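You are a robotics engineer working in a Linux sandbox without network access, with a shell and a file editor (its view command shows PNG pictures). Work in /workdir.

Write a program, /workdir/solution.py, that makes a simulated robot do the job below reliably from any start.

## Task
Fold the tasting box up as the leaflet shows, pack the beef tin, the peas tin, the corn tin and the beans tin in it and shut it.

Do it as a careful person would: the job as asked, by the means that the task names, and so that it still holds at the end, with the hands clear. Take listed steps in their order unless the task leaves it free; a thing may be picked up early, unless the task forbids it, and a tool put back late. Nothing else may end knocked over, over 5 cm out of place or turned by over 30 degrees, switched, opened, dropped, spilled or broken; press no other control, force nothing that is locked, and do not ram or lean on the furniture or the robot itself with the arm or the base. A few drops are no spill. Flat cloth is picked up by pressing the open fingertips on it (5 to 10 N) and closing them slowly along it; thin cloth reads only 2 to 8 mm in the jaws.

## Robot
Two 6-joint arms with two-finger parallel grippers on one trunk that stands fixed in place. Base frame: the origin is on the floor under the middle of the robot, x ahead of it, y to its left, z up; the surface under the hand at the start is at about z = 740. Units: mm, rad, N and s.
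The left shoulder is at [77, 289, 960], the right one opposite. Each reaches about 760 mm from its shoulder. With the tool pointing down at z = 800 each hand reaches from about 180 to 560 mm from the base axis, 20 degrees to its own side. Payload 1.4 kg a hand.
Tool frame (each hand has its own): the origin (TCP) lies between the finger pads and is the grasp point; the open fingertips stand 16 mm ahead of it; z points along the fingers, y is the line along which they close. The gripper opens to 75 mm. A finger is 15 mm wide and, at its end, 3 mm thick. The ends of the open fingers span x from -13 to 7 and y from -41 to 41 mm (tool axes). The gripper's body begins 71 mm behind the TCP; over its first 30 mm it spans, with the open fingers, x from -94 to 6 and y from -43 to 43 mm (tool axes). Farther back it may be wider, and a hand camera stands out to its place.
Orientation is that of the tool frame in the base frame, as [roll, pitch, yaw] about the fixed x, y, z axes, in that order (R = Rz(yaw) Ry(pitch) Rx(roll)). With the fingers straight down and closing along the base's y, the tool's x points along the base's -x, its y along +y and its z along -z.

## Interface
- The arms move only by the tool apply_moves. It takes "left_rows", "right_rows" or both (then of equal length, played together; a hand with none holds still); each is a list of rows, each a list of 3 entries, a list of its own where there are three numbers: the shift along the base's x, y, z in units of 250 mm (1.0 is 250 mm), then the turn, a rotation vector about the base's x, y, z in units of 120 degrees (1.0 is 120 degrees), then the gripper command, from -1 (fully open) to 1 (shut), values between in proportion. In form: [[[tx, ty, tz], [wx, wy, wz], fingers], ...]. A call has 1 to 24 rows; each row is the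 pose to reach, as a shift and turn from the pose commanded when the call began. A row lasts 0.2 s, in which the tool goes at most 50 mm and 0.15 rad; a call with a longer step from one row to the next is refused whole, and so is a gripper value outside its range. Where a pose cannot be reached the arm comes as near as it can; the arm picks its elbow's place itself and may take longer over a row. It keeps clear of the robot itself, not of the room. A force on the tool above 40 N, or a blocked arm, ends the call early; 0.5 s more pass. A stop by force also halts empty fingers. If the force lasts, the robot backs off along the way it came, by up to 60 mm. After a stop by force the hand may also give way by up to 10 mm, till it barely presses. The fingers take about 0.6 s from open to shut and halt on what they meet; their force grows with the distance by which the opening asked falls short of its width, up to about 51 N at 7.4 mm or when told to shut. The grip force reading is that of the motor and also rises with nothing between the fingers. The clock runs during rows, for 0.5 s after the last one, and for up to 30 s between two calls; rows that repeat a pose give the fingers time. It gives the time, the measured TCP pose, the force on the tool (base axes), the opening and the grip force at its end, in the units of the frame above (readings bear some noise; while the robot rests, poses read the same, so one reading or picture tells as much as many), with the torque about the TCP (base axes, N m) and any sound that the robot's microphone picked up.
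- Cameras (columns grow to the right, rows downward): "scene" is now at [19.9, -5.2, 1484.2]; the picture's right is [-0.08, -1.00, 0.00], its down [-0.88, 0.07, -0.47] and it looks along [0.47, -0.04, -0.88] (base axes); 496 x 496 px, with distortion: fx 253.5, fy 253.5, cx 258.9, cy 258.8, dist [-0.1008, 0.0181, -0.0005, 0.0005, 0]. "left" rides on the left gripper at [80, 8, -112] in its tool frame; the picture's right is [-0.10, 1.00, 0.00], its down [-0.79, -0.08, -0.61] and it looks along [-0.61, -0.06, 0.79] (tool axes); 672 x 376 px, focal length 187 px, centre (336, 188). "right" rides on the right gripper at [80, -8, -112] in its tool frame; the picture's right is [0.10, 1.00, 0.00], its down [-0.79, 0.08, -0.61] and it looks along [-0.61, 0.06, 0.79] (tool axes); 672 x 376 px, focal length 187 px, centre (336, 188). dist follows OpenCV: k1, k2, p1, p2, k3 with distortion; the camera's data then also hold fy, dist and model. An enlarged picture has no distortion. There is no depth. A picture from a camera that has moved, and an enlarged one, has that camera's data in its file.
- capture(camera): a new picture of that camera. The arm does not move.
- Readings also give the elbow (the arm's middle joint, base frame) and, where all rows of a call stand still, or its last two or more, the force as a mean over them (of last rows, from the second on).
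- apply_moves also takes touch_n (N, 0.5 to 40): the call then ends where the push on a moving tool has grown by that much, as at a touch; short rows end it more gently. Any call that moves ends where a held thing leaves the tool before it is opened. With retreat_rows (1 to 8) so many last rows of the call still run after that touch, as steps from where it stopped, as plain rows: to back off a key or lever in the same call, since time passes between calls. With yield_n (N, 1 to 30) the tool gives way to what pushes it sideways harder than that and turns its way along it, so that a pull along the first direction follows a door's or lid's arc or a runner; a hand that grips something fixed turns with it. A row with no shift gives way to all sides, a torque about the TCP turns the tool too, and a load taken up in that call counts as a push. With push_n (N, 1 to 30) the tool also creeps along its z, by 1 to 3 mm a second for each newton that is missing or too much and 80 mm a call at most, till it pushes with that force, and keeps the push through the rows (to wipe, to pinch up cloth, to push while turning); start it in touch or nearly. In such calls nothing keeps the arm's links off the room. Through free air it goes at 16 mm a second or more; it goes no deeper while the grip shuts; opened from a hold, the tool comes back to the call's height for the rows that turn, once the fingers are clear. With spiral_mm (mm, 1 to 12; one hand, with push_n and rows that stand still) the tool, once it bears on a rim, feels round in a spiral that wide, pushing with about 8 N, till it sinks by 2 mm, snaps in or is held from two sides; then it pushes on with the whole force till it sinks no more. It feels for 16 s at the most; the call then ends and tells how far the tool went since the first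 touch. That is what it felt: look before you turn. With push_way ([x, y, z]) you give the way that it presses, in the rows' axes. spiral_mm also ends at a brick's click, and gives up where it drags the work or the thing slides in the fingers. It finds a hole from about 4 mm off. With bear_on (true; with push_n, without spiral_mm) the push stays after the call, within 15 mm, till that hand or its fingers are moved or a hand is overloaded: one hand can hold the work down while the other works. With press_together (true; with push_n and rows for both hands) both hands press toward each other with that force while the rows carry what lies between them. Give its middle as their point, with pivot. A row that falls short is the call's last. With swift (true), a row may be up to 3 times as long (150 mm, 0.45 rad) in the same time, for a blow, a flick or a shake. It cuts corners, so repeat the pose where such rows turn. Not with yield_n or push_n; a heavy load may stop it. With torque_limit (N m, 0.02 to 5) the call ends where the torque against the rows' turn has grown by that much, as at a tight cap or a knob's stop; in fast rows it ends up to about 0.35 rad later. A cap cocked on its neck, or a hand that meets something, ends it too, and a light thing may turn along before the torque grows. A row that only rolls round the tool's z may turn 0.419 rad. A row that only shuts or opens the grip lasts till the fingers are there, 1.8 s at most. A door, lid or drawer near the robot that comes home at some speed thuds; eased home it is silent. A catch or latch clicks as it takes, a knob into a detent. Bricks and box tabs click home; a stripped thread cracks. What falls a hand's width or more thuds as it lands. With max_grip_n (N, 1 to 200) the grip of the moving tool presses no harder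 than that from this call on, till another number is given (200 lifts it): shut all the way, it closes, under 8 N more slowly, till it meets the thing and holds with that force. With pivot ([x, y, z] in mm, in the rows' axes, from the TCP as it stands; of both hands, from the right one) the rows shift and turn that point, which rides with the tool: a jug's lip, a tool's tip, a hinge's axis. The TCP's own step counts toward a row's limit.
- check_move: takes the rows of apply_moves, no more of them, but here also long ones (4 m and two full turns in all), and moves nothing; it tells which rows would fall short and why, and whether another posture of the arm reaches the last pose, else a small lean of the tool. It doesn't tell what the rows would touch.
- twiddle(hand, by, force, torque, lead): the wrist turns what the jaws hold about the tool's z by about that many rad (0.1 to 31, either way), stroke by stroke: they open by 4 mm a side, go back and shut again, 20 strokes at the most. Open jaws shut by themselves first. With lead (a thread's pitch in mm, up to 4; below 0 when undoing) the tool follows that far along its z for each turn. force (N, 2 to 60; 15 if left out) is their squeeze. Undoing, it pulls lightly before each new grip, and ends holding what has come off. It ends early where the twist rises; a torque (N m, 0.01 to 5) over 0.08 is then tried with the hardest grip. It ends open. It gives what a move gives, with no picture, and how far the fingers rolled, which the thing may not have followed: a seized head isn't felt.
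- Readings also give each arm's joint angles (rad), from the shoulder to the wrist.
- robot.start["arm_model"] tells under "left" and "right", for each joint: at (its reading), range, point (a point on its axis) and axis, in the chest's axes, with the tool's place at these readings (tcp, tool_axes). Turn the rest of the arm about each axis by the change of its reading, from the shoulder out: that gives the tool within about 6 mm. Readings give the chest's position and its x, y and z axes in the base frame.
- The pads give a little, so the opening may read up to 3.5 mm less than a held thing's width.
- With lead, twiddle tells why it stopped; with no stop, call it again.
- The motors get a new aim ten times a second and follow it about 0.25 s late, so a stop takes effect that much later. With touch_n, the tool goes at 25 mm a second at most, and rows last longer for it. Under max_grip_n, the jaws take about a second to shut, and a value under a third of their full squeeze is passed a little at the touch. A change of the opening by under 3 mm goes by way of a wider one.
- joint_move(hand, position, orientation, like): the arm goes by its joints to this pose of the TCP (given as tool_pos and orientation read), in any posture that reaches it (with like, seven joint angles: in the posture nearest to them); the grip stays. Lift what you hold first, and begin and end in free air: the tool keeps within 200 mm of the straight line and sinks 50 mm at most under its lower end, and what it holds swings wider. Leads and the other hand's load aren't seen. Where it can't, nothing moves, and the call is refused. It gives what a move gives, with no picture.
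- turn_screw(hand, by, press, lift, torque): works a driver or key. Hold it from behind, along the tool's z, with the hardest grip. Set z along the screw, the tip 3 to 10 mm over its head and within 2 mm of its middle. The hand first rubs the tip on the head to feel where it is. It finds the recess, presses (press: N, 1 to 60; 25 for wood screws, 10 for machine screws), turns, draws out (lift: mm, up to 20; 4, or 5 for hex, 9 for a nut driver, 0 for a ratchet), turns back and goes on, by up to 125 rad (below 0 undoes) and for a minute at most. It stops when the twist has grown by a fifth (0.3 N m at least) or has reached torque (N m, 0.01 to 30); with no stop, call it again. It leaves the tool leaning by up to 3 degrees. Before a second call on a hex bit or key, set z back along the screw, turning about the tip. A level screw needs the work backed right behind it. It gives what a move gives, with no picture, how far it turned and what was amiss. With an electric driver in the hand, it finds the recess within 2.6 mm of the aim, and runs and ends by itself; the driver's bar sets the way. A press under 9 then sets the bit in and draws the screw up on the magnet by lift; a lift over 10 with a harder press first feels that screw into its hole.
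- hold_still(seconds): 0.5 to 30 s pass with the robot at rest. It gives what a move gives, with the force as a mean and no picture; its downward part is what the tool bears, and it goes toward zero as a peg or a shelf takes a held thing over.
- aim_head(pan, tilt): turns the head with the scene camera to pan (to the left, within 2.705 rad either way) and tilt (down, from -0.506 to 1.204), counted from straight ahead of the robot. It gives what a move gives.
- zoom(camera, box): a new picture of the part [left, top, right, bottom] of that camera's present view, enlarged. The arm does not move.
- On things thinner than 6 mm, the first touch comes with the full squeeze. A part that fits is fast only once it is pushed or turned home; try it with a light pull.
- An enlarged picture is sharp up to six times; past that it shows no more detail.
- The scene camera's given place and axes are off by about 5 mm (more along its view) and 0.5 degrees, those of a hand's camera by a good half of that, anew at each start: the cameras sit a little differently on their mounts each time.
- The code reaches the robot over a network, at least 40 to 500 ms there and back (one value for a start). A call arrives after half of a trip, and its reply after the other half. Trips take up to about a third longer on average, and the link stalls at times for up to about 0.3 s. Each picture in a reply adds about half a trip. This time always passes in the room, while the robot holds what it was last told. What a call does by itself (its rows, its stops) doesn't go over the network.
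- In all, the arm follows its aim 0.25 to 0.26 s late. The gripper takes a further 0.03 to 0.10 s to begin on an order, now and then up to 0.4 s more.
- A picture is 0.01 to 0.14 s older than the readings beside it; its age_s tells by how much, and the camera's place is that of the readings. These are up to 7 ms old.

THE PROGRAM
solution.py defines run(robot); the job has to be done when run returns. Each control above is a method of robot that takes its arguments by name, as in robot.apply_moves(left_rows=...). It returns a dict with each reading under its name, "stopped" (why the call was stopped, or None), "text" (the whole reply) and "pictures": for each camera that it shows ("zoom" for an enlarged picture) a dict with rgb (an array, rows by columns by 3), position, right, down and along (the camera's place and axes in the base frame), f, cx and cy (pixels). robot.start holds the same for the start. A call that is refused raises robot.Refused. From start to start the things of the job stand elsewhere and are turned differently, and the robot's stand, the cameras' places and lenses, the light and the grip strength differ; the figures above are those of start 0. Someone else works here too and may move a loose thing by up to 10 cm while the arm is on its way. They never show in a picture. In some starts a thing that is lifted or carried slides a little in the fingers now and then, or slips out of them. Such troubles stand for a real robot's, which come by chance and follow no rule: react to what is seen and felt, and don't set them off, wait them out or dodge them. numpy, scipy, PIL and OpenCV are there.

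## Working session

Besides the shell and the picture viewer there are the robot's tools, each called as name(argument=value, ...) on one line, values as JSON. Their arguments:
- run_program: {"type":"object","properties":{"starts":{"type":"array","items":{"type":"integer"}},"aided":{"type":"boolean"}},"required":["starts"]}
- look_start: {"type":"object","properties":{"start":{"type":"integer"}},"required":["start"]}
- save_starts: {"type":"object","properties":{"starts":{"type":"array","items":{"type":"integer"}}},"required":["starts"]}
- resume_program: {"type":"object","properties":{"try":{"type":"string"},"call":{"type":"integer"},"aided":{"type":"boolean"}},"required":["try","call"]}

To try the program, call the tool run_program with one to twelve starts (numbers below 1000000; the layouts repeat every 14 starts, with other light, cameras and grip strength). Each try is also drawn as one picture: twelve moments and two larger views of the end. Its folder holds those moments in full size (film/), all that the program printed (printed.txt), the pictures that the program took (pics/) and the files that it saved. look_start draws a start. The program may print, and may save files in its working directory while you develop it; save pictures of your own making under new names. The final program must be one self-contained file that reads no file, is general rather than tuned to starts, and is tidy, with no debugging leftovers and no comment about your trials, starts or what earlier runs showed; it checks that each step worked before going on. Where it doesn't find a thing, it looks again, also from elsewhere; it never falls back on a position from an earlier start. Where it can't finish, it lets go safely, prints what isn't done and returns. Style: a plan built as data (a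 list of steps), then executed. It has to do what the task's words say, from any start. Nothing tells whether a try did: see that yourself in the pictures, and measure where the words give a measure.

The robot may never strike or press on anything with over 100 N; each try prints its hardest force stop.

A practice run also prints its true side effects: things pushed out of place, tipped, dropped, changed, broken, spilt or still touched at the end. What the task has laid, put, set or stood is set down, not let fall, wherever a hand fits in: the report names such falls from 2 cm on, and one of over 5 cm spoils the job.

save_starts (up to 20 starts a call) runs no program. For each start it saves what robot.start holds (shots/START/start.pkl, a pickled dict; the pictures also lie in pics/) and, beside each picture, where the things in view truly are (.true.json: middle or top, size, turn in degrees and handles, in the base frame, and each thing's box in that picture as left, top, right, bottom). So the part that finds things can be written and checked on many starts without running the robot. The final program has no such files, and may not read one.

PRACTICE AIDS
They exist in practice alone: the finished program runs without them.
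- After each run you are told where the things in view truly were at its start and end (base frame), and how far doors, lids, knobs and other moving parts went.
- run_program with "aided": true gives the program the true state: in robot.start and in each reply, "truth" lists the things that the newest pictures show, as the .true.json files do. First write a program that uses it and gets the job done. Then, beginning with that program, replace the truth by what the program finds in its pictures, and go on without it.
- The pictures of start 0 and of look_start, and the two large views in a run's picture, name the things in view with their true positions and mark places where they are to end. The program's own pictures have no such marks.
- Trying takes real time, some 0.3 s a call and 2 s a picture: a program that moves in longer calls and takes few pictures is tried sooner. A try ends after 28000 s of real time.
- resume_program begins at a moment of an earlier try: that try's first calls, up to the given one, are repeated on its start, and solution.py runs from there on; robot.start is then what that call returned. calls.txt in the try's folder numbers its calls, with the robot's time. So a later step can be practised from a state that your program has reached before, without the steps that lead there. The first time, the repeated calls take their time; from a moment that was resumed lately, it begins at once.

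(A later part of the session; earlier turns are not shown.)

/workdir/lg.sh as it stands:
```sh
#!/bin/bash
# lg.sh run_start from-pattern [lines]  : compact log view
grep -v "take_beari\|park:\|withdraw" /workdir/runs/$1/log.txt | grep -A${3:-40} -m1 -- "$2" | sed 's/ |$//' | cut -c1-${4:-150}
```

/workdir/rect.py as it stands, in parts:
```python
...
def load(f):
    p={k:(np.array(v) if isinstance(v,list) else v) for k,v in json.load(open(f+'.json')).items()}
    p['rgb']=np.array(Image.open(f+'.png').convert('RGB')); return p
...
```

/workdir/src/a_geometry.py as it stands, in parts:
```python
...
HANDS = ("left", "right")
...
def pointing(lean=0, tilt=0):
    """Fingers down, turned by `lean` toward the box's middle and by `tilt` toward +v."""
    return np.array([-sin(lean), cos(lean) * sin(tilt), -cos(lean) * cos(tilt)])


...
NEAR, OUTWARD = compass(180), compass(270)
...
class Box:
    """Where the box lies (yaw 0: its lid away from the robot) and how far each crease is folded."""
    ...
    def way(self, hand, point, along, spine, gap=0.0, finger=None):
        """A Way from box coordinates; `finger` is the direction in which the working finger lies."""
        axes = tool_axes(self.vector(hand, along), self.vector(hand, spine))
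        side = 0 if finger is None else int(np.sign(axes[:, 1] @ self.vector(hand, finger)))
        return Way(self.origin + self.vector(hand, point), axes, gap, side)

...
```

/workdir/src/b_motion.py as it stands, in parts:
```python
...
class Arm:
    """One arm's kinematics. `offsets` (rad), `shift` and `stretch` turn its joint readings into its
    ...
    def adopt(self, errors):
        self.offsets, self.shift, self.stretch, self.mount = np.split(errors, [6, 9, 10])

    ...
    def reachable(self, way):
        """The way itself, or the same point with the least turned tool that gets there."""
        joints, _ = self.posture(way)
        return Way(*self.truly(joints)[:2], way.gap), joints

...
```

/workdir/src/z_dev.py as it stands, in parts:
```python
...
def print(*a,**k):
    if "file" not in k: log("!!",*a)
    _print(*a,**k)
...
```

```bash
cd /workdir; cat src/z_dev.py; cat mk.py
```

```text
# ================================================================ DEV ONLY
import pickle, sys, time, traceback
from PIL import Image
LOG=open("log.txt","w"); T0=time.time(); DEV=dict(n=0,truth={},shots=[],last={},rec=[],job=None)
def log(*a): print(*a,file=LOG,flush=True)
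I=lambda a:str(np.round(a).astype(int).tolist()).replace(" ","")
F1=lambda a:"["+",".join("%.1f"%x for x in a)+"]"
AB=lambda n:"LID" if n=="lid" else "TK" if n=="tuck" else "".join(w[0] for w in n.split()).upper()
def tname(n): return n.replace("tasting box ","").replace("lid wing","wing").replace("lid flap","tuck")
def tangles(): return {n:t["now"] for n,t in DEV["truth"].items() if "now" in t and n in PANELS}
def tpose():
    b=DEV["truth"].get("tasting box"); return None if b is None else np.array([*b["centre"][:2],(b["yaw"]+270)%360-180])
def caller():
    f=sys._getframe(2)
    while f.f_code.co_name in("call","_call","move","go","settle","approach","press","grip","lift","anchor","capture","zoom","<lambda>","in_reach","placed","<listcomp>","<genexpr>"): f=f.f_back
    return "%s:%d"%(f.f_code.co_name[:10],f.f_lineno)
_call=Hands.call
def call(s,control,**kw):
    short=""
    if control=="apply_moves" and CHECK:
        DEV["n"]+=1; c=s.robot.check_move(**{k:v for k,v in kw.items() if k.endswith("_rows")})
        if "every row is in reach" not in c["text"]: short=" SHORT "+c["text"][:170].replace("\n"," ")
    DEV["n"]+=1
    t0=time.time()
    try: r=_call(s,control,**kw); DEV.setdefault("spent",{}); DEV["spent"][control]=DEV["spent"].get(control,0)+time.time()-t0
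    except Hitch as e: log("[%d] %s REFUSED %s"%(DEV["n"],caller(),str(e)[:150])); raise
    for t in r.get("truth") or []: DEV["truth"][tname(t["name"])]=t
    if control=="apply_moves": DEV["pending"]=("[%d] %s"%(DEV["n"],caller()),[k[:-5] for k in kw if k.endswith("_rows")],short,r)
    return r
Hands.call=call
_lag=Hands.lag; _rebase=Hands.rebase
def flush(s):
    if not DEV.get("pending"): return
    o,hs,short,r=DEV.pop("pending"); job=DEV["job"]; box=getattr(job,"box",None) or Box(400,0,0)
    for h in hs: o+=" %s p%s e%s F%s o%.0f"%(h[0],I(box.local("right",s.actual(h).point)),I(box.axes.T@_lag(s,h)),I(box.axes.T@np.array(r[h+"_force"])),r[h+"_opening"])
    a=tangles(); o+=" |"+"".join(" %s=%.0f"%(AB(n),v) for n,v in a.items() if abs(v-DEV["last"].get(n,0))>1.5)
    DEV["last"].update({n:v for n,v in a.items() if abs(v-DEV["last"].get(n,0))>1.5})
    p=tpose()
    if p is not None and np.abs(p-DEV["last"].get("pose",0)).max()>1.5: DEV["last"]["pose"]=p; o+=" box%s"%I(p)
    for n in TIN_COLOURS:
        if n in DEV["truth"]:
            c=np.array(DEV["truth"][n]["centre"])
            if np.abs(c-DEV["last"].setdefault(n,c)).max()>3: DEV["last"][n]=c; o+=" %s%s"%(n[:-4],I(c-(0,0,750)))
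    log(o+(" STOP "+r["stopped"][:110] if r["stopped"] else "")+(" HEARD "+r["heard"] if r.get("heard") else "")+short)
def lag(s,h): flush(s); return _lag(s,h)
def rebase(s,h,gap=None): flush(s); return _rebase(s,h,gap)
Hands.lag=lag; Hands.rebase=rebase
def pack_picture(p,shot):
    return dict(jpg=cv2.imencode(".png",shot["rgb"])[1],shot={k:v for k,v in shot.items() if k!="rgb"},position=p.position,axes=p.axes,clear=np.packbits(p.clear>0),white=p.white_used,camera=p.camera)
_placed=Eyes.placed
def placed(s,camera,shot):
    p=_placed(s,camera,shot); p.shot=shot; p.white_used=s.whites[camera]; p.camera=camera; DEV["pic"]=p; return p
Eyes.placed=placed
def record(kind,pics,**kw):
    with open("rec.pkl","ab") as f: pickle.dump(dict(kind=kind,n=DEV["n"],pics=[pack_picture(p,p.shot) for p in pics],truth=dict(DEV["truth"]),**kw),f)
_bp=Job.box_pictures
def box_pictures(s,*b): DEV["bp"]=_bp(s,*b); return DEV["bp"]
Job.box_pictures=box_pictures
_see=Job.see_box
def see_box(s,shape=None,views=()):
    DEV["job"]=s; before=s.box; t0=time.time(); fail=None
    try: _see(s,shape,views)
    except Hitch as e: fail=e
    b=s.box; a=tangles(); p=tpose(); record("box",DEV["bp"]+list(views),before=(before.pose,before.angles),shape=shape,after=(b.pose,b.angles),fail=bool(fail))
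    log("[%d] SEE%s %s%s mis%.1f"%(DEV["n"]," FAILED" if fail else "",F1(b.pose),"" if p is None else " d"+F1(b.pose-p),misfit(DEV["bp"][0],b)),
        " ".join("%s=%.0f"%(AB(n),v)+("/%.0f"%a[n] if n in a else "") for n,v in b.angles.items() if n in (shape or {}) or abs(v-a.get(n,v))>4),"%.0fs"%(time.time()-t0))
    if TRUE_ANGLES and a:
        s.box=fit_box(DEV["bp"],Box(*(p+DEV.get("gauge",0) if fail else b.pose),{**b.angles,**a}),{})[0]; DEV["gauge"]=s.box.pose-p; return s.box
    if fail: raise fail
    return b
Job.see_box=see_box
_tin_in=Job.tin_in
def tin_in(s,picture,name):
    t=_tin_in(s,picture,name); record("tin",[picture],name=name,found=None if t is None else tuple(t)); g=DEV["truth"].get(name)
    yaw=lambda t:np.degrees(np.arctan2(t.axes[1,0],t.axes[0,0]))
    if t is not None or picture.camera!="scene": log("[%d] TIN %s %s"%(DEV["n"],name[:-4],picture.camera),"none" if t is None else I([*t.centre[:2],yaw(t)])+(" d"+F1([*(t.centre-g["centre"]),(yaw(t)-g["yaw"]+90)%180-90]) if g else ""))
    if t is None and TRUE_TINS and g and picture.camera!="scene": t=Tin(np.array(g["centre"])+np.r_[DEV.get("gauge",np.zeros(3))[:2],0],yawed(g["yaw"]))
    return t
Job.tin_in=tin_in
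_tih=tin_in_hand
def tin_in_hand(job,hand,name):
    try: t=_tih(job,hand,name); log("   seat",F1(t.centre),"pitch %.1f"%np.degrees(np.arcsin(t.axes[2,0]))); return t
    finally: record("held",[DEV["pic"]],name=name,tool=tuple(job.hands.actual(hand)))
_cal=Eyes.calibrate
def calibrate(s,box,head_view,views):
    t0=time.time(); record("cal",[head_view]+[p for _,p in views],views=[(h,p.fixing,p.joints,tuple(p.read)) for h,p in views],box=box.pose,model=s.hands.robot.start["arm_model"],chest=s.hands.robot.start["chest position"])
    b,used=_cal(s,box,head_view,views); p=tpose()
    log("CAL used",used,"blank d",None if p is None else F1(b.pose-p),*["%s off%s t%s s%.1f"%(h[0],F1(np.degrees(a.offsets)),I(a.shift),100*a.stretch[0]) for h,a in s.hands.arms.items()],"%.0fs"%(time.time()-t0))
    if TIPS:
        for h in HANDS:
            s.hands.approach(h,Box(330,0,0).way(h,(150,0,150),pointing(),OUTWARD,75)); q=s.placed(h,s.hands.call("zoom",camera=h,box=[260,130,412,215])["pictures"]["zoom"]); record("tips",[q],hand=h,tool=tuple(s.hands.actual(h))); s.hands.park()
    return b,used
Eyes.calibrate=calibrate
def stored_bearings(job):
    m=DEV["model"]; c=(CALS or {}).get(str([round(x,2) for x in m["left"]["at"]+m["right"]["at"]]))
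    if c is None: return take_bearings(job)
    for k,a in job.hands.arms.items(): a.adopt(np.concatenate(c["arms"][k])); job.hands.rebase(k); job.hands.anchor(k)
    job.eyes.head_turn,job.eyes.head_shift=map(np.array,c["head"]); job.eyes.overview=job.eyes.capture("scene"); job.notes["views used"]=15; job.tolerance=2; job.see_box()
PLAN[0]=PLAN[0]._replace(act=stored_bearings)
_perform=perform
def perform(job,step):
    DEV["job"]=job; log("=== %s (call %d, %.0f s real, %.0f s robot)"%(step.name,DEV["n"],time.time()-T0,job.hands.reply["time"]))
    with open("state.pkl","ab") as f: pickle.dump(dict(step=step.name,n=DEV["n"],arms={h:(a.offsets,a.shift,a.stretch,a.mount) for h,a in job.hands.arms.items()},model=DEV["model"],whites=job.eyes.whites,head=(job.eyes.head_turn,job.eyes.head_shift),edge=job.edge,box=(job.box.pose,job.box.angles),tins={n:tuple(t) for n,t in job.tins.items()},notes=job.notes,locked=job.locked),f)
    ok=_perform(job,step._replace(tries=min(step.tries,TRIES)))
    if STOP_AFTER and STOP_AFTER in step.name: log("stopped for practice"); return False
    return ok
_print=print
def print(*a,**k):
    if "file" not in k: log("!!",*a)
    _print(*a,**k)
_run=run
def run(robot):
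    global PLAN
    try:
        if RESUME:
            st=RESUME; A=np.array; robot.start["arm_model"]=DEV["model"]=st["model"]; DEV["n"]=st["n"]; job=Job.__new__(Job); job.hands=h=Hands(robot); job.eyes=e=Eyes.__new__(Eyes)
            for k,a in h.arms.items(): a.adopt(np.concatenate(st["arms"][k])); h.rebase(k,min(75,h.reply[k+"_opening"])); h.anchor(k)
            e.hands=h; e.whites={k:np.float32(v) for k,v in st["whites"].items()}; e.head_turn,e.head_shift=map(A,st["head"]); e.overview=e.capture("scene")
            job.edge=st["edge"]; job.tolerance=2; job.box=Box(*st["box"][0],st["box"][1]); job.tins={n:Tin(*map(A,t)) for n,t in st["tins"].items()}; job.notes=st["notes"]; job.locked=st.get("locked",{})
            for step in PLAN[[s.name for s in PLAN].index(st["step"]):]:
                if not perform(job,step): break
        else: DEV["model"]=robot.start["arm_model"]; _run(robot)
    except Exception: log(traceback.format_exc()); raise
    log("spent",{k:round(v) for k,v in DEV["spent"].items()},"cpu %.0f"%time.process_time())
    log("END call %d, %.0f s real"%(DEV["n"],time.time()-T0),{AB(n):round(v) for n,v in tangles().items()})
#!/usr/bin/env python3
# mk.py [final] [KEY=value ...] [resume=RUNDIR:step-substring]
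import sys,glob,pickle,numpy as np,py_compile
src=''.join(open(f).read() for f in sorted(glob.glob('/workdir/src/[a-y]_*.py')))
if 'final' not in sys.argv:
    o=dict(CHECK='False',TRUE_ANGLES='False',TRUE_TINS='False',TIPS='False',TRIES='9',CALS='None',STOP_AFTER='None',RESUME='None')
    def plain(x):
        if isinstance(x,dict): return {k:plain(v) for k,v in x.items()}
        if isinstance(x,(list,tuple)): return [plain(v) for v in x]
        return x.tolist() if hasattr(x,'tolist') else x
    extra=''
    for a in sys.argv[1:]:
        k,v=a.split('=',1)
        if k=='resume':
            d,name=v.split(':'); f=open(glob.glob(f'/workdir/runs/{d}*/state.pkl')[0],'rb')
            while name not in (st:=pickle.load(f))['step']: pass
            def plain(x):
                if isinstance(x,dict): return {k:plain(v) for k,v in x.items()}
                if isinstance(x,(list,tuple)): return [plain(v) for v in x]
                return x.tolist() if hasattr(x,'tolist') else x
            o['RESUME']=repr(plain(st)); print('resume at call',st['n'],st['step'])
        elif k=='cals': o['CALS']=repr(plain(pickle.load(open('/workdir/data/cals.pkl','rb'))))
        elif k=='exp': extra=open(v).read()
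        else: o[k]=v
    src+='\n'+''.join(f'{k}={v}\n' for k,v in o.items())+open('/workdir/src/z_dev.py').read()+extra
open('/workdir/solution.py','w').write(src); py_compile.compile('/workdir/solution.py',doraise=True)
```

```bash
cd /workdir; ./lg.sh 071_start2 "=== shut the lid" 40 190; echo; ./lg.sh 071_start11 "=== shut the lid" 20 190; echo; ./lg.sh 071_start1 "=== shut the lid" 20 190
```

```text
=== shut the lid (call 1090, 1733 s real, 1171 s robot)
=== fold the tuck flap (call 1090, 1733 s real, 1171 s robot)
[1092] shut_lid:1505 r p[48,217,157] e[3,-2,2] F[0,1,2] o74
[1094] shut_lid:1506 r p[10,229,97] e[0,-3,1] F[1,-3,1] o74
[1096] shut_lid:1506 r p[8,235,98] e[-2,1,2] F[2,-5,0] o74
[1098] shut_lid:1506 r p[12,228,89] e[0,-3,-5] F[-3,6,0] o74
[1100] shut_lid:1507 r p[11,195,101] e[1,0,-4] F[-2,7,1] o74 | LID=1 TK=70
[1102] shut_lid:1511 r p[7,151,149] e[-3,5,0] F[-3,3,0] o74 | LBE=86 BW=47 RBE=86
[1104] shut_lid:1511 r p[8,106,170] e[-2,4,0] F[-2,6,2] o74 | BW=60 LID=4 TK=73
[1106] shut_lid:1511 r p[9,57,180] e[-1,4,0] F[-3,4,1] o74 | LBE=88 BW=74 RBE=88 LID=7 TK=77
[1107] SEE [353.8,-5.2,1.2] d[-0.2,-4.2,0.2] mis0.3 BW=70/74 LID=14/7 TK=66/77 LBE=94/88 RW=99/92 3s
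[1109] shut_lid:1511 r p[9,13,176] e[-1,3,1] F[0,1,0] o70 | BW=86 LID=9 TK=81
[1111] shut_lid:1511 r p[9,-17,166] e[-1,4,1] F[1,0,0] o60 | LID=18 TK=86
[1112] SEE [353.5,-5.2,1.5] d[-0.5,-4.2,0.5] mis0.1 BW=88/86 LID=22/18 TK=66/86 LBE=94/88 RW=99/92 3s
[1114] shut_lid:1511 r p[9,-42,146] e[-1,0,0] F[-2,1,4] o40 | LID=36 TK=89
[1116] shut_lid:1511 r p[10,-48,126] e[0,0,2] F[1,0,3] o0 | LID=42 TK=93
[1118] shut_lid:1511 r p[11,-45,105] e[1,-2,1] F[0,0,2] o40 | LBE=90 BW=41 RBE=90
[1119] SEE [353.2,-5.2,1.4] d[-0.8,-4.2,0.4] mis0.1 BW=28/41 LID=32/42 TK=66/93 RW=99/92 4s
!! shut the lid: the lid has slipped off the finger
[1124] side_view:856 r p[181,-21,72] e[1,-1,2] F[-1,0,2] o0 | LID=15
[1129] SEE [352.8,-5.2,1.2] d[-1.2,-4.2,0.2] mis1.1 BW=33/41 LID=27/15 TK=62/93 RW=99/92 8s
=== fold the tuck flap (call 1129, 1807 s real, 1221 s robot)
[1131] shut_lid:1505 r p[47,157,226] e[2,2,1] F[2,-5,-2] o75 | TK=65
[1133] shut_lid:1506 r p[10,165,168] e[0,-2,3] F[1,1,2] o75
[1135] shut_lid:1506 r p[11,167,166] e[0,-2,2] F[2,-2,1] o75
[1137] shut_lid:1507 r p[11,135,157] e[1,4,-1] F[-1,7,2] o75 | LID=18 TK=67
[1139] shut_lid:1511 r p[8,76,173] e[-2,3,1] F[-2,4,1] o75 | BW=56 LID=24 TK=74 box[353,0,2]
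[1140] SEE [352.5,-4.2,2.1] d[-0.5,-4.2,0.1] mis0.6 BW=71/56 LID=-11/24 TK=62/74 RW=99/92 3s
[1142] shut_lid:1511 r p[10,30,174] e[0,2,0] F[-2,3,2] o72 | BW=68 LID=28
[1144] shut_lid:1511 r p[10,-14,166] e[0,1,0] F[1,1,1] o59 | LID=32 TK=72
[1145] SEE [352.8,-4.5,2.0] d[-0.2,-4.5,0.0] mis0.0 BW=90/68 LID=21/32 TK=62/72 RW=99/92 3s
[1147] shut_lid:1511 r p[9,-43,148] e[-1,0,0] F[-2,1,2] o40 | LID=40
[1149] shut_lid:1511 r p[10,-50,127] e[0,-1,1] F[0,-1,3] o0 | LID=46 TK=85
[1151] shut_lid:1511 r p[10,-46,106] e[0,-2,1] F[-1,0,1] o40 | BW=42 box[362,1,3] beef[399,38,3] peas[335,39,3] corn[400,-34,3] beans[338,-38,3]
[1152] SEE [361.0,-3.2,2.4] d[-1.0,-4.2,-0.6] mis0.1 BW=41/42 LID=21/46 TK=62/85 RW=99/92 3s
!! shut the lid: the lid has slipped off the finger
[1157] side_view:856 r p[182,-21,72] e[2,-1,2] F[0,0,1] o0 | LID=20
[1162] SEE [361.8,-3.0,2.3] d[-0.2,-4.0,-0.7] mis0.8 BW=46/42 LID=15/20 TK=77/85 RW=99/92 11s
=== fold the tuck flap (call 1162, 1875 s real, 1271 s robot)
[1164] slide_box:1055 r p[86,-2,80] e[0,-2,3] F[0,-1,1] o36
[1166] slide_box:1056 r p[85,-1,35] e[-2,-1,3] F[1,0,1] o36

=== shut the lid (call 1170, 1843 s real, 1260 s robot)
=== fold the tuck flap (call 1170, 1843 s real, 1260 s robot)
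[1172] shut_lid:1505 r p[50,215,159] e[5,-1,-2] F[0,3,0] o75
[1174] shut_lid:1506 r p[12,227,104] e[2,-1,2] F[3,-5,1] o75
[1176] shut_lid:1506 r p[10,228,101] e[1,0,1] F[3,-5,0] o75
[1178] shut_lid:1507 r p[11,192,106] e[1,0,-4] F[-2,6,0] o75 | BW=32 TK=67
[1180] shut_lid:1511 r p[6,150,149] e[-4,5,-1] F[-3,5,0] o75 | LBE=86 BW=47 LID=1 RBE=86
[1182] shut_lid:1511 r p[8,104,170] e[-2,3,-1] F[-2,5,0] o75 | BW=60 LID=4 TK=73
[1184] shut_lid:1511 r p[8,54,180] e[-2,1,0] F[-3,4,1] o75 | LBE=88 BW=74 LID=6 RBE=88 TK=77 beans[328,-42,3]
[1185] SEE [351.8,-7.0,-1.0] d[-4.2,-2.0,-1.0] mis0.1 BW=70/74 LID=18/6 TK=68/77 LBE=94/88 RBE=96/88 RW=96/91 5s
[1187] shut_lid:1511 r p[8,11,176] e[-2,1,0] F[-3,4,2] o72 | BW=87 LID=8 TK=80
[1189] shut_lid:1511 r p[8,-17,166] e[-2,4,2] F[-1,2,2] o61 | BW=90 LID=17 TK=84
[1190] SEE [351.5,-6.8,-0.6] d[-4.5,-1.8,-0.6] mis0.1 BW=90/90 LID=18/17 TK=68/84 LBE=94/88 RBE=96/89 RW=96/91 3s
[1192] shut_lid:1511 r p[8,-41,147] e[-2,1,1] F[-1,2,1] o40 | LID=33 TK=88
[1194] shut_lid:1511 r p[11,-49,125] e[1,-1,1] F[1,1,2] o0 | LBE=90 BW=39 RBE=90
[1196] shut_lid:1511 r p[11,-45,104] e[1,-2,0] F[0,0,1] o40
[1197] SEE [351.5,-6.8,-0.6] d[-4.5,-1.8,-0.6] mis0.1 BW=18/39 LID=40/33 TK=68/88 RBE=96/90 RW=96/91 3s
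!! shut the lid: the lid has slipped off the finger
[1202] side_view:856 r p[183,-21,72] e[3,-1,2] F[1,0,3] o0 | LID=11
[1207] SEE [350.2,-6.8,-0.9] d[-5.8,-1.8,-0.9] mis1.1 BW=40/39 LID=9/11 TK=72/88 RBE=96/90 RW=96/91 13s
=== fold the tuck flap (call 1207, 1916 s real, 1310 s robot)

=== shut the lid (call 1134, 1880 s real, 1158 s robot)
=== fold the tuck flap (call 1134, 1880 s real, 1158 s robot)
[1136] shut_lid:1505 r p[49,216,147] e[4,-3,-7] F[-2,3,-1] o75
[1138] shut_lid:1506 r p[5,236,100] e[-4,4,6] F[2,-2,1] o75
[1140] shut_lid:1506 r p[14,220,82] e[1,-8,-7] F[-1,5,-1] o75
[1142] shut_lid:1506 r p[9,235,96] e[-1,-3,-3] F[-1,4,-2] o75
[1144] shut_lid:1507 r p[7,206,115] e[-3,9,8] F[3,-5,0] o75 | BW=5 TK=65 box[319,2,-1] beef[360,38,3] peas[295,38,3] corn[361,-38,3] beans[298,-36,3]
[1146] shut_lid:1511 r p[9,144,152] e[-1,1,-3] F[1,-1,-1] o75 | BW=11 LID=28 TK=62 box[314,2,-2] beef[355,38,3] peas[290,39,3] corn[355,-38,3] beans[292,-36,3]
[1148] shut_lid:1511 r p[10,98,173] e[0,-1,-3] F[-2,4,0] o75
[1150] shut_lid:1511 r p[11,50,181] e[1,-2,-2] F[-2,3,0] o75
[1153] SEE [308.0,1.0,-1.6] d[-6.0,-1.0,0.4] mis0.7 BW=0/11 LID=48/28 TK=77/62 LBE=92/85 RBE=92/75 RW=99/92 15s
!! shut the lid: the lid has slipped off the finger
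[1158] side_view:856 r p[183,-22,71] e[3,-2,1] F[0,1,1] o0
[1163] SEE [307.0,2.0,-1.5] d[-7.0,0.0,0.5] mis0.9 BW=4/11 LID=38/28 TK=60/62 LBE=92/85 RBE=92/75 RW=99/92 12s
=== fold the tuck flap (call 1163, 1937 s real, 1201 s robot)
[1164] TIN beef scene [346,38,90] d[-9.0,-0.2,0.0,0.5]
[1164] TIN corn scene [346,-38,88] d[-8.5,0.2,0.0,0.0]
[1166] slide_box:1055 r p[87,-3,79] e[1,-3,2] F[1,0,2] o35
[1168] slide_box:1056 r p[86,-2,34] e[-1,-2,2] F[1,0,1] o35
[1170] slide_box:1056 r p[87,-1,31] e[0,-2,1] F[1,-2,1] o35
[1172] slide_box:1057 r p[87,0,31] e[0,-2,1] F[-3,2,1] o2
```

```bash
cd /workdir; grep -n "SEE\|===" runs/071_start1/log.txt | sed -n '/raise the back wall/,/shut the lid/p' | cut -c1-170; grep "CAL" runs/071_start*/log.txt | cut -c1-220; cat runs/071_start1/calls.txt | sed -n 1134,1150p | cut -c1-200
```

```text
440:=== raise the back wall (call 880, 1557 s real, 914 s robot)
444:[887] SEE [332.0,5.5,2.4] d[-7.0,0.5,-0.6] mis0.7 RW=99/91 1s
459:[918] SEE [340.8,0.5,4.0] d[-7.2,-0.5,-0.0] mis0.4 BW=31/33 RW=99/92 3s
460:=== fold the tuck flap (call 918, 1612 s real, 955 s robot)
461:=== raise the back wall (call 918, 1612 s real, 955 s robot)
465:[925] SEE [341.0,0.8,4.0] d[-7.0,-0.2,-0.0] mis0.4 RW=99/92 1s
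485:[966] SEE [344.0,-6.8,3.1] d[-7.0,-0.8,0.1] mis0.4 BW=27/10 LID=0/26 TK=77/62 RW=99/92 4s
486:=== pack the beef tin (call 966, 1683 s real, 1004 s robot)
510:[1006] SEE [350.0,-3.8,0.7] d[-6.0,-1.8,-0.3] mis0.7 BW=27/10 LID=0/26 TK=77/62 LBE=92/85 RW=99/92 1s
512:=== pack the peas tin (call 1007, 1735 s real, 1044 s robot)
536:[1049] SEE [348.8,-3.2,0.7] d[-6.2,-1.2,-0.3] mis0.7 BW=27/11 LID=0/26 TK=77/62 LBE=92/85 RW=99/92 1s
538:=== pack the corn tin (call 1050, 1784 s real, 1082 s robot)
561:[1091] SEE [349.0,-3.0,0.7] d[-6.0,-1.0,-0.3] mis0.7 BW=27/11 LID=0/26 TK=77/62 LBE=92/85 RBE=92/75 RW=99/92 2s
563:=== pack the beans tin (call 1092, 1831 s real, 1119 s robot)
585:[1133] SEE [349.0,-3.0,0.7] d[-6.0,-1.0,-0.3] mis0.7 BW=27/11 LID=0/26 TK=77/62 LBE=92/85 RBE=92/75 RW=99/92 1s
587:=== shut the lid (call 1134, 1880 s real, 1158 s robot)
627:=== raise the back wall (call 1203, 2012 s real, 1260 s robot)
631:[1210] SEE [335.5,1.2,-0.5] d[-6.5,-0.8,-0.5] mis0.2 BW=5/15 LID=42/28 TK=51/62 LBE=92/85 RBE=92/76 RW=99/92 1s
647:[1243] SEE [341.0,-1.8,0.5] d[-6.0,-0.8,-0.5] mis1.3 WT=90/81 IW=90/98 BW=8/23 LID=42/29 RW=99/91 3s
651:[1250] SEE [341.5,-1.5,0.3] d[-5.5,-0.5,0.3] mis1.4 WT=90/81 IW=90/98 BW=8/23 LID=42/29 RW=99/91 1s
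667:[1283] SEE [346.2,-4.8,1.4] d[-6.8,-0.8,-0.6] mis1.2 WT=90/81 IW=90/98 BW=10/35 LID=42/23 RW=99/91 3s
671:[1290] SEE [346.8,-4.2,0.9] d[-6.2,-0.2,-0.1] mis1.1 WT=90/81 IW=90/98 BW=10/35 LID=42/23 RW=99/91 1s
687:[1323] SEE [354.0,-8.5,2.5] d[-6.0,-1.5,-0.5] mis1.8 WT=90/81 IW=90/98 BW=9/32 LID=42/21 LBE=92/86 RW=99/92 3s
runs/071_start0/log.txt:CAL used 14 blank d [1.4,3.3,0.6] l off[0.1,-0.1,0.4,-1.1,1.9,0.7] t[-4,-1,-2] s-0.8 r off[0.2,-0.2,-0.0,-4.4,-0.4,-0.8] t[-17,-1,1] s-1.1 35s
runs/071_start1/log.txt:CAL used 14 blank d [-8.2,-0.5,0.3] l off[-0.3,-0.3,0.3,-1.0,0.0,2.3] t[-14,1,-4] s-1.1 r off[-0.2,-0.2,-0.1,-2.9,-0.8,-0.7] t[-22,-3,-1] s-0.9 48s
runs/071_start11/log.txt:CAL used 15 blank d [-6.4,-3.1,-0.4] l off[-0.1,-0.5,0.0,1.4,0.4,-0.2] t[-2,-3,-8] s-1.2 r off[-0.2,-0.0,0.2,-0.8,0.7,0.7] t[-10,-2,-2] s-0.9 47s
runs/071_start12/log.txt:CAL used 14 blank d [-2.6,9.6,0.3] l off[0.1,0.3,-0.5,4.0,-0.0,0.8] t[13,12,-4] s-1.1 r off[0.3,-0.4,0.7,-0.3,2.0,1.1] t[-3,11,-1] s-1.5 44s
runs/071_start13/log.txt:CAL used 15 blank d [-4.5,-2.5,0.3] l off[0.2,-0.7,1.1,1.0,0.1,0.8] t[2,3,-2] s-1.4 r off[-0.1,-0.2,-0.2,1.5,0.4,1.3] t[-2,-2,-7] s-1.5 43s
runs/071_start2/log.txt:CAL used 14 blank d [-3.1,-4.3,0.4] l off[-0.7,-0.2,-0.1,2.5,-1.0,0.7] t[6,-3,-7] s-1.3 r off[-0.9,-0.1,0.3,0.1,-1.9,0.0] t[-1,-6,-1] s-0.9 35s
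runs/071_start3/log.txt:CAL used 15 blank d [-10.8,2.1,0.1] l off[-0.7,-0.2,0.2,-3.6,-1.3,0.1] t[-27,5,0] s-1.3 r off[-0.4,-0.1,0.2,4.9,-1.5,0.6] t[8,-1,-10] s-1.4 36s
runs/071_start4/log.txt:CAL used 15 blank d [-6.2,6.8,0.3] l off[-0.1,-0.3,0.7,3.2,-0.2,1.7] t[9,8,-6] s-0.8 r off[0.3,-0.6,0.8,1.6,0.7,2.1] t[3,1,-4] s-1.9 50s
runs/071_start6/log.txt:CAL used 15 blank d [-7.1,-9.3,0.2] l off[-0.6,-0.5,0.0,3.0,-2.3,3.4] t[3,-1,-10] s-1.5 r off[0.1,0.2,-0.4,3.2,1.0,-0.2] t[4,-9,-4] s-1.0 63s
runs/071_start7/log.txt:CAL used 15 blank d [-2.1,-4.4,-0.4] l off[-0.2,-0.6,-0.3,-1.8,-1.3,0.7] t[-14,0,-8] s-1.5 r off[-0.1,0.1,-0.3,-1.4,-0.2,2.1] t[-11,-7,-2] s-0.8 53s
runs/071_start8/log.txt:CAL used 15 blank d [-1.9,4.1,-0.1] l off[0.3,0.1,0.1,-2.9,0.7,-2.2] t[-11,5,2] s-1.1 r off[0.3,-0.5,-0.0,1.5,2.9,0.6] t[0,9,-7] s-1.5 38s
runs/071_start9/log.txt:CAL used 14 blank d [-0.9,-1.4,-0.5] l off[-0.3,0.0,-0.4,-3.3,-1.8,-1.1] t[-15,5,-1] s-1.4 r off[-0.3,0.2,-0.4,-0.5,-0.7,0.8] t[-4,-3,-5] s-0.8 38s
1134 1158.9 s zoom
1135 1160.4 s check_move
1136 1165.2 s apply_moves
1137 1165.4 s check_move
1138 1166.7 s apply_moves
1139 1166.9 s check_move
1140 1167.9 s apply_moves
1141 1168.1 s check_move
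1142 1169.1 s apply_moves
1143 1169.3 s check_move
1144 1171.1 s apply_moves
1145 1171.2 s check_move
1146 1173.6 s apply_moves
1147 1173.7 s check_move
1148 1175.5 s apply_moves
1149 1175.7 s check_move
1150 1177.5 s apply_moves
```

```bash
cd /workdir; ls data/r069 runs | tr '\n' ' '; cat off.py | head -60; cat r2.py; sed -n 465,486p runs/071_start1/log.txt | cut -c1-150
```

```text
data/r069: 0.pkl 1.pkl 10.pkl 2.pkl 3.pkl 4.pkl 5.pkl 8.pkl 9.pkl  runs: 003_start2 004_start2 005_start10 006_start10 007_start10 008_start10 009_start10 010_start10 011_start10 012_start10 013_start10 014_start10 015_start10 016_start10 016_start5 017_start10 018_start10 019_start10 020_start10 021_start10 022_start10 023_start10 024_start10 025_start10 026_start10 027_start10 028_start10 029_start10 030_start10 031_start10 032_start10 033_start10 034_start10 035_start10 036_start10 037_start10 038_start10 039_start10 040_start10 041_start10 042_start10 043_start10 044_start10 045_start10 046_start10 047_start10 048_start10 049_start10 050_start10 051_start10 052_start10 053_start10 054_start10 055_start10 056_start10 057_start10 058_start10 059_start10 060_start0 060_start10 061_start0 061_start10 061_start3 061_start9 062_start0 062_start10 062_start3 062_start5 062_start9 063_start10 063_start5 064_start3 064_start5 064_start9 065_start3 065_start5 066_start0 066_start10 066_start3 066_start5 066_start9 067_start0 067_start1 067_start10 067_start2 067_start3 067_start5 067_start8 067_start9 068_start0 068_start1 068_start10 068_start2 068_start3 069_start0 069_start1 069_start10 069_start3 069_start4 069_start5 069_start8 069_start9 070_start0 070_start10 070_start2 071_start0 071_start1 071_start11 071_start12 071_start13 071_start2 071_start3 071_start4 071_start6 071_start7 071_start8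 071_start9 # offline helpers
import pickle,glob,numpy as np,cv2
src=''.join(open(f).read() for f in sorted(glob.glob('/workdir/src/[a-y]_*.py')))
exec(src,globals())
np.set_printoptions(precision=1,suppress=True,linewidth=170)
def recs(path,kinds=None):
    out=[]
    with open(path,'rb') as f:
        while True:
            try: r=pickle.load(f)
            except EOFError: break
            if kinds is None or r['kind'] in kinds: out.append(r)
    return out
def pic(d):
    p=Picture({**d['shot'],'rgb':cv2.imdecode(d['jpg'],1)}); p.colours-=d['white']; p.position,p.axes=d['position'],d['axes']
    p.clear=np.unpackbits(d['clear'])[:p.brightness.size].reshape(p.brightness.shape).astype(np.float32); p.camera=d['camera']; p.shot=d['shot']; return p
def tpose(r):
    b=r['truth']['tasting box']; return np.array([*b['centre'][:2],(b['yaw']+270)%360-180])
def tangles(r): return {n:t['now'] for n,t in r['truth'].items() if 'now' in t and n in PANELS}
def overlay(p,b,colour=(0,0,255)):
    im=np.ascontiguousarray(p.shot_rgb if hasattr(p,'shot_rgb') else np.clip(p.rgb,0,255).astype(np.uint8))
    card,_=draw_box(p,b); cs,_=cv2.findContours(np.uint8(card>127),cv2.RETR_LIST,cv2.CHAIN_APPROX_NONE)
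    im[p.clear==0]//=2; cv2.drawContours(im,cs,-1,colour,1); return im
def show(ims,path='pics/m.png'):
    from PIL import Image
    h=max(i.shape[0] for i in ims); Image.fromarray(np.hstack([np.pad(i if i.ndim==3 else np.dstack([i]*3),((0,h-i.shape[0]),(0,4),(0,0))) for i in ims])).save(path)
from off import *
st=pickle.load(open('shots/0/start.pkl','rb'))
arm={h:Arm(st['arm_model'][h],np.array(st['chest position'])) for h in HANDS}
def got(box,hand,way):
    r,j=arm[hand].reachable(way); z=box.axes.T@r.axes[:,2]*(SIGN[hand],1,1); y=box.axes.T@r.axes[:,1]; y=y*np.sign(y[1])
    return 'lean%.0f tilt%.0f face%.0f miss%.1f'%(np.degrees(np.arcsin(-z[0])),np.degrees(np.arctan2(z[1],-z[2])),np.degrees(np.arcsin(y[2])),norm(r.point-way.tip))
if __name__=='__main__':
  for x,y in ((345,0),(362,15),(375,0)):
    box=Box(x,y,0); print(x,y)
    for lean,tilt,u in ((20,22,30),(35,15,40),(45,10,45)):
        v,w=on_lid(28,0,175); below=24
        print('  hook',lean,tilt,got(box,'right',box.way('right',(u,v+below*np.tan(np.radians(tilt))+14,w-below),pointing(lean,tilt),OUTWARD,75,finger=(0,1,0))))
    for lean,tilt,u in ((22,22,10),(40,10,40),(48,6,40)):
        print('  shut',lean,tilt,[got(box,'right',box.way('right',(u,v,w),pointing(lean,tilt),OUTWARD,0)) for v,w in ((262,112),(236,115))])
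[925] SEE [341.0,0.8,4.0] d[-7.0,-0.2,-0.0] mis0.4 RW=99/92 1s
[927] fold_tuck:1359 r p[70,235,135] e[3,-1,0] F[-1,4,0] o75 |
[929] fold_tuck:1360 r p[30,248,72] e[0,-5,-6] F[-2,3,-1] o75 |
[931] fold_tuck:1360 r p[27,261,90] e[-3,5,7] F[1,-2,1] o75 | LID=-2
[933] fold_tuck:1360 r p[34,245,70] e[1,-4,-2] F[0,4,0] o75 |
[935] fold_tuck:1361 r p[32,83,192] e[2,3,-3] F[1,-2,-1] o36 | LID=46 TK=2 box[345,-3,2]
[937] fold_tuck:1364 r p[29,98,196] e[-1,5,2] F[1,-2,0] o24 |
[939] fold_tuck:1364 r p[31,89,189] e[1,1,-3] F[-2,6,2] o24 | LID=48
[941] fold_tuck:1364 r p[29,94,196] e[0,3,1] F[3,-5,-2] o24 | LID=46
[943] fold_tuck:1365 r p[29,92,196] e[0,1,1] F[0,0,1] o2 | LID=48 TK=-0
[945] fold_tuck:1369 r p[31,107,184] e[2,-8,-5] F[-3,4,1] o2 | LID=61 TK=18
[947] fold_tuck:1369 r p[32,145,167] e[3,-5,-5] F[-2,2,1] o2 | LID=50 TK=55 box[346,-5,2]
[949] fold_tuck:1369 r p[33,175,145] e[3,-5,-5] F[1,-2,1] o2 | LID=38 TK=82
[951] fold_tuck:1369 r p[32,192,125] e[2,-5,-6] F[0,-1,1] o2 | LID=33 TK=98 box[348,-5,2]
[953] fold_tuck:1369 r p[31,200,112] e[1,-4,-8] F[1,-3,1] o2 | LID=29 TK=112
[955] fold_tuck:1369 r p[29,208,98] e[0,-3,-10] F[2,-2,1] o2 | LID=26 TK=124 box[350,-6,3]
[957] fold_tuck:1370 r p[28,210,106] e[-1,-1,-2] F[-1,-1,0] o70 | TK=62
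[959] fold_tuck:1372 r p[43,196,174] e[0,1,5] F[-1,0,-2] o70 | BW=10
[961] withdraw:1611 l p[-42,-20,103] e[10,9,0] F[-1,-1,-1] o0 |
[963] park:438 l p[-429,-56,180] e[6,4,0] F[1,-2,-1] o0 r p[427,-118,180] e[3,2,0] F[-1,-2,-1] o70 |
[966] SEE [344.0,-6.8,3.1] d[-7.0,-0.8,0.1] mis0.4 BW=27/10 LID=0/26 TK=77/62 RW=99/92 4s
=== pack the beef tin (call 966, 1683 s real, 1004 s robot)
```

```bash
cd /workdir; cat > r4.py <<'E'
from off import *
import sys
def states(run):
    out=[]
    with open(f'runs/{run}/state.pkl','rb') as f:
        while True:
            try: out.append(pickle.load(f))
            except EOFError: return out
def arms_of(run):
    st=states(run)[-1]; ch=np.array([0,0,960.]); a={h:Arm(st['model'][h],ch) for h in HANDS}
    for h in HANDS: a[h].adopt(np.concatenate(st['arms'][h]))
    return a
if __name__=='__main__':
  np.set_printoptions(precision=2)
  for run,x in (('071_start1',349),('071_start2',353),('071_start11',351)):
    a=arms_of(run)['right']; box=Box(x,0,0); print(run,a.limits)
    for p,lean,tilt in (((10,267,105),30,12),((10,232,111),30,12),((10,190,160),22,12),((10,267,105),22,22),((30,250,105),30,30)):
        w=box.way('right',p,pointing(lean,tilt),OUTWARD,75,finger=(0,1,0)); r,j=a.reachable(w); z=box.axes.T@r.axes[:,2]
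        print(p,lean,tilt,'->',j,'lean%.0f tilt%.0f'%(np.degrees(np.arcsin(-z[0])),np.degrees(np.arctan2(z[1],-z[2]))))
E
python3 r4.py; python3 -c "
import pickle,numpy as np
s=pickle.load(open('/workdir/shots/0/start.pkl','rb'));m=s['arm_model']['right']
for k in ('at','range','point','axis','tcp'): print(k,np.round(m[k],2).tolist())"
```

```text
071_start1 [[-2.51 -1.47  0.3  -1.47  0.1  -1.99]
 [ 2.95  1.99  2.98  1.47  3.04  1.99]]
(10, 267, 105) 30 12 -> [ 0.45  1.31  0.3   1.13  1.2  -1.08] lean31 tilt14
(10, 232, 111) 30 12 -> [ 0.47  1.03  0.82  0.92  1.21 -1.06] lean30 tilt12
(10, 190, 160) 22 12 -> [ 0.56  0.89  0.86  1.07  1.37 -1.  ] lean22 tilt12
(10, 267, 105) 22 22 -> [ 0.51  1.12  0.73  0.84  1.43 -1.08] lean22 tilt22
(30, 250, 105) 30 30 -> [ 0.47  0.83  1.39  0.3   1.33 -1.15] lean30 tilt30
071_start2 [[-2.51 -1.47  0.3  -1.47  0.1  -1.99]
 [ 2.95  1.99  2.98  1.47  3.04  1.99]]
(10, 267, 105) 30 12 -> [ 0.48  1.18  0.54  0.99  1.23 -1.08] lean30 tilt12
(10, 232, 111) 30 12 -> [ 0.51  0.94  0.98  0.78  1.24 -1.05] lean30 tilt12
(10, 190, 160) 22 12 -> [ 0.6   0.8   0.99  0.95  1.4  -0.99] lean22 tilt12
(10, 267, 105) 22 22 -> [ 0.55  1.02  0.91  0.69  1.46 -1.08] lean22 tilt22
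(30, 250, 105) 30 30 -> [ 0.5   0.77  1.48  0.2   1.36 -1.14] lean30 tilt30
071_start11 [[-2.51 -1.47  0.3  -1.47  0.1  -1.99]
 [ 2.95  1.99  2.98  1.47  3.04  1.99]]
(10, 267, 105) 30 12 -> [ 0.45  1.28  0.35  1.11  1.18 -1.11] lean30 tilt12
(10, 232, 111) 30 12 -> [ 0.48  0.96  0.93  0.83  1.19 -1.08] lean30 tilt12
(10, 190, 160) 22 12 -> [ 0.57  0.83  0.95  0.99  1.34 -1.02] lean22 tilt12
(10, 267, 105) 22 22 -> [ 0.52  1.04  0.86  0.74  1.4  -1.1 ] lean22 tilt22
(30, 250, 105) 30 30 -> [ 0.47  0.79  1.45  0.23  1.31 -1.17] lean30 tilt30
at [0.38, 0.38, 0.0, 1.47, 1.29, 1.56, 0.37]
range [[-2.58, 3.02], [-1.54, 2.06], [0.0, 0.0], [0.03, 3.05], [-1.54, 1.54], [0.03, 3.11], [-2.06, 2.06]]
point [[60.0, -300.0, -40.9], [78.5, -292.5, 0.0], [78.5, -292.5, 0.0], [170.3, -255.6, 244.8], [404.1, -161.7, 233.3], [440.6, -147.1, 159.2], [403.7, -161.6, 124.0]]
axis [[0.0, 0.0, 1.0], [-0.37, 0.93, 0.0], [0.0, 0.0, 0.0], [-0.37, 0.93, 0.0], [-0.37, 0.93, 0.0], [-0.93, -0.37, 0.0], [-0.01, 0.01, -1.0]]
tcp [358.9, -161.1, -6.7]
```

```bash
cd /workdir; ./lg.sh 069_start0 "=== fold the tuck" 26 150;  ./lg.sh 069_start0 "=== shut the lid" 14 170; ./lg.sh 069_start5 "=== shut the lid" 50 170
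```

```text
=== fold the tuck flap (call 890, 1452 s real, 1048 s robot)
[892] hold_down:1069 l p[-41,-22,60] e[-3,0,0] F[-1,0,1] o0
[894] hold_down:1070 l p[-40,-22,16] e[-2,0,1] F[0,0,2] o0
[896] hold_down:1071 l p[-43,-24,-3] e[-5,-2,-18] F[-8,-7,32] o0
[897] SEE [347.8,-10.8,1.5] d[2.8,2.2,-0.5] mis0.5 RW=98/91 2s
[899] fold_tuck:1336 r p[55,219,150] e[1,-3,2] F[0,0,2] o75
[901] fold_tuck:1337 r p[32,243,87] e[2,-4,0] F[3,-7,0] o75
[903] fold_tuck:1338 r p[30,84,193] e[0,7,-1] F[-1,3,0] o37 | BW=78 LID=7 TK=2
[905] fold_tuck:1340 r p[28,102,198] e[-2,9,5] F[2,-4,1] o25 | BW=75
[907] fold_tuck:1340 r p[33,87,189] e[1,2,-1] F[-2,5,2] o25 | BW=78
[909] fold_tuck:1340 r p[30,92,195] e[1,3,2] F[2,-5,-3] o25
[911] fold_tuck:1341 r p[30,91,196] e[1,2,3] F[3,-4,-1] o2 | TK=6 box[346,-15,2]
[913] fold_tuck:1343 r p[30,114,190] e[1,0,3] F[2,4,4] o2 | LID=12 TK=30
[915] fold_tuck:1343 r p[30,151,173] e[1,2,2] F[2,2,2] o2 | LID=8 TK=63
[917] fold_tuck:1343 r p[30,179,151] e[1,1,4] F[2,0,3] o2 | LID=6 TK=87
[919] fold_tuck:1343 r p[30,198,133] e[1,2,4] F[-1,0,2] o2 | TK=103
[921] fold_tuck:1343 r p[30,205,122] e[1,2,4] F[1,1,2] o2 | LID=4 TK=116
[923] fold_tuck:1343 r p[30,212,110] e[1,2,5] F[0,1,3] o2 | TK=127
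[925] fold_tuck:1344 r p[30,211,109] e[0,1,3] F[0,1,1] o70 | LID=-1 TK=66
[927] fold_tuck:1346 r p[43,195,171] e[0,1,4] F[0,-1,-2] o70
[934] SEE [349.8,-14.0,1.5] d[2.8,1.0,-0.5] mis0.4 BW=29/79 TK=68/66 RW=98/91 5s
=== pack the beef tin (call 934, 1513 s real, 1099 s robot)
[935] TIN beef scene [390,222,72] d[-0.5,2.0,0.0,1.0]
[935] TIN peas scene [494,276,-14] d[-1.2,2.5,0.0,0.5]
[936] TIN corn scene [332,-355,8] d[2.2,4.0,0.0,1.0]
[936] TIN beans scene [408,-275,23] d[0.8,4.2,0.0,0.5]
[938] pack_tin:1423 l p[-235,45,66] e[0,-1,2] F[-1,-1,1] o75 | BW=29
=== shut the lid (call 1100, 1712 s real, 1280 s robot)
[1102] shut_lid:1479 r p[36,241,148] e[4,-5,-7] F[-1,3,-1] o0
[1104] shut_lid:1480 r p[11,263,106] e[1,-3,3] F[-1,2,0] o0
[1106] shut_lid:1480 r p[9,269,105] e[0,0,4] F[1,-2,0] o0 | BW=26 TK=71
[1108] shut_lid:1480 r p[10,268,103] e[0,1,3] F[2,-4,0] o0 | TK=68 box[349,-17,3]
[1110] shut_lid:1481 r p[7,245,124] e[-3,9,10] F[3,-5,0] o0 | BW=20 TK=88 box[322,-13,0] beef[361,23,3] peas[298,26,3] corn[363,-50,3] beans[299,-52,3]
[1112] shut_lid:1484 r p[10,182,150] e[0,0,-5] F[0,1,-2] o0 | LBE=84 BW=35 TK=66 box[309,-11,-1] beef[349,24,3] peas[285,28,3] corn[350,-48,3] beans[285,-49,3]
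[1114] shut_lid:1484 r p[9,135,176] e[-1,-2,-2] F[-2,5,0] o0
[1116] shut_lid:1484 r p[10,94,188] e[0,-1,-3] F[-2,4,1] o15
[1118] shut_lid:1484 r p[9,54,188] e[-1,-3,-2] F[-2,4,0] o30
[1120] shut_lid:1484 r p[10,24,178] e[0,-2,-2] F[-2,3,0] o40
[1126] SEE [312.5,-9.2,179.9] d[3.5,1.8,180.9] mis1.1 BW=100/35 LID=73/0 TK=-10/66 LBE=93/84 LW=120/95 RBE=91/85 RW=98/91 46s
[1128] shut_lid:1484 r p[4,-11,158] e[1,-1,2] F[0,1,0] o40
[1130] shut_lid:1484 r p[4,-5,156] e[1,0,2] F[-4,2,-2] o40
[1132] shut_lid:1484 r p[5,-27,126] e[1,2,1] F[-3,4,-1] o40
=== shut the lid (call 1004, 1584 s real, 1067 s robot)
[1006] shut_lid:1479 r p[34,241,157] e[2,-3,0] F[0,1,2] o0
[1008] shut_lid:1480 r p[10,265,111] e[0,0,6] F[0,0,1] o0
[1010] shut_lid:1480 r p[11,263,103] e[1,-2,2] F[2,-1,1] o0
[1012] shut_lid:1480 r p[7,272,110] e[-2,5,6] F[1,-2,2] o0
[1014] shut_lid:1481 r p[11,236,115] e[1,1,-3] F[-3,7,1] o0 | BW=30 TK=72
[1016] shut_lid:1484 r p[9,186,155] e[-1,4,-2] F[-2,3,0] o0 | RBE=86 BW=46 LID=4 LBE=86 box[358,-14,0]
[1018] shut_lid:1484 r p[10,140,179] e[0,3,0] F[-3,6,1] o0 | BW=60 LID=6 TK=71
[1020] shut_lid:1484 r p[8,99,193] e[-2,3,0] F[-3,4,2] o14 | RBE=88 BW=69 LID=9 LBE=88 TK=82
[1022] shut_lid:1484 r p[9,57,192] e[-1,1,0] F[-2,3,2] o30 | BW=82 LID=11 TK=86
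[1024] shut_lid:1484 r p[9,27,182] e[-1,1,1] F[-2,4,1] o40 | RBE=90 BW=90 LID=15 LBE=90 TK=89
[1025] SEE [356.2,-14.0,0.0] d[-1.8,0.0,0.0] mis0.3 BW=81/90 LID=27/15 TK=68/89 RW=98/91 4s
[1027] shut_lid:1484 r p[10,-6,159] e[0,-1,0] F[-2,2,1] o40 | LID=29 TK=90
[1029] shut_lid:1484 r p[10,-31,130] e[0,-2,-1] F[-2,1,2] o40 | LID=43
[1031] shut_lid:1484 r p[10,-45,104] e[0,-3,0] F[1,-1,3] o40 | LID=56 TK=87
[1032] SEE [356.2,-14.5,0.0] d[-2.8,-0.5,0.0] mis0.1 BW=94/90 LID=54/56 TK=68/87 RW=98/91 4s
[1034] shut_lid:1490 l p[0,89,15] e[0,-3,1] F[-4,-4,1] o0
[1036] shut_lid:1491 l p[0,88,10] e[0,2,0] F[2,3,1] o0
[1038] shut_lid:1491 l p[0,88,10] e[0,4,0] F[1,4,0] o0
[1040] shut_lid:1491 l p[0,88,10] e[0,6,0] F[2,6,1] o0
[1042] shut_lid:1492 l p[3,95,-2] e[3,13,-12] F[-1,2,6] o0
[1043] SEE [356.2,-14.5,0.0] d[-2.8,-0.5,0.0] mis0.1 TK=68/88 RW=98/91 1s
[1045] shut_lid:1499 r p[8,-51,95] e[2,-2,0] F[1,0,2] o40 | LID=61 TK=81
[1047] shut_lid:1499 r p[9,-47,87] e[3,-5,-2] F[2,-4,1] o40 | LID=65 TK=88
[1049] shut_lid:1499 r p[7,-44,89] e[1,-5,-2] F[1,-3,0] o40 | LID=63 TK=94
[1051] shut_lid:1499 r p[7,-39,84] e[1,-7,-2] F[1,-4,2] o40 | TK=105
[1053] shut_lid:1499 r p[7,-38,83] e[1,-7,-2] F[2,-5,2] o40 | LID=65 TK=107
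[1055] shut_lid:1499 r p[7,-40,71] e[1,-7,0] F[0,-3,5] o40 | LID=71 TK=110
[1057] shut_lid:1499 r p[7,-41,67] e[1,-7,-1] F[0,-3,4] o40 | LID=74
[1059] shut_lid:1499 r p[7,-44,58] e[1,-7,0] F[1,-2,4] o40 | LID=79 TK=107
[1061] shut_lid:1505 r p[6,-45,58] e[-1,-3,-1] F[-2,1,1] o40
[1063] shut_lid:1508 l p[-58,112,71] e[-1,-9,-17] F[2,4,0] o0 | BW=88 LID=81 TK=104
[1067] SEE [355.8,-14.8,-0.1] d[-3.2,0.2,-0.1] mis1.5 BW=94/88 LID=82/83 TK=68/101 RW=98/91 2s
[1069] shut_lid:1512 r p[5,-40,64] e[-5,8,5] F[2,-1,2] o40 | TK=92 box[365,-14,0] beef[404,23,3] peas[340,24,3] corn[404,-52,3] beans[338,-54,3]
[1071] shut_lid:1512 r p[6,-39,67] e[-4,9,4] F[1,-1,2] o40
[1073] shut_lid:1512 r p[6,-38,67] e[-4,9,2] F[1,-2,2] o40
[1075] shut_lid:1512 r p[8,-36,67] e[-2,7,0] F[1,-3,2] o40 | LID=86
[1077] shut_lid:1512 r p[8,-37,62] e[-2,4,1] F[1,-2,2] o40 | LID=89 TK=90
[1079] shut_lid:1514 r p[8,-38,59] e[-2,3,2] F[0,-3,2] o40 | LID=91
[1081] shut_lid:1514 r p[9,-38,57] e[-1,3,3] F[0,1,3] o40 | TK=88
[1083] shut_lid:1514 r p[9,-38,55] e[-1,2,3] F[-1,-1,2] o40 | LID=93
[1085] shut_lid:1517 r p[11,-40,73] e[1,0,-4] F[0,-1,-1] o40
[1092] side_view:850 r p[183,-23,72] e[3,-3,2] F[0,0,1] o0
[1097] SEE [362.0,-13.2,-0.6] d[-3.0,0.8,-0.6] mis0.7 BW=94/87 LID=88/93 TK=72/86 RW=98/91 7s
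!! The box is folded, packed and shut.
spent {'apply_moves': 1164, 'joint_move': 59, 'aim_head': 1, 'capture': 21, 'zoom': 97, 'check_move': 3} cpu 116
END call 1097, 1712 s real {'RFE': 90, 'RS': 90, 'LFE': 90, 'RBE': 89, 'LS': 89, 'WT': 88, 'FW': 89, 'IW': 91, 'BW': 87, 'RW': 91, 'LID': 93, 'LBE': 90, 'LW': 96, 'TK': 8
```

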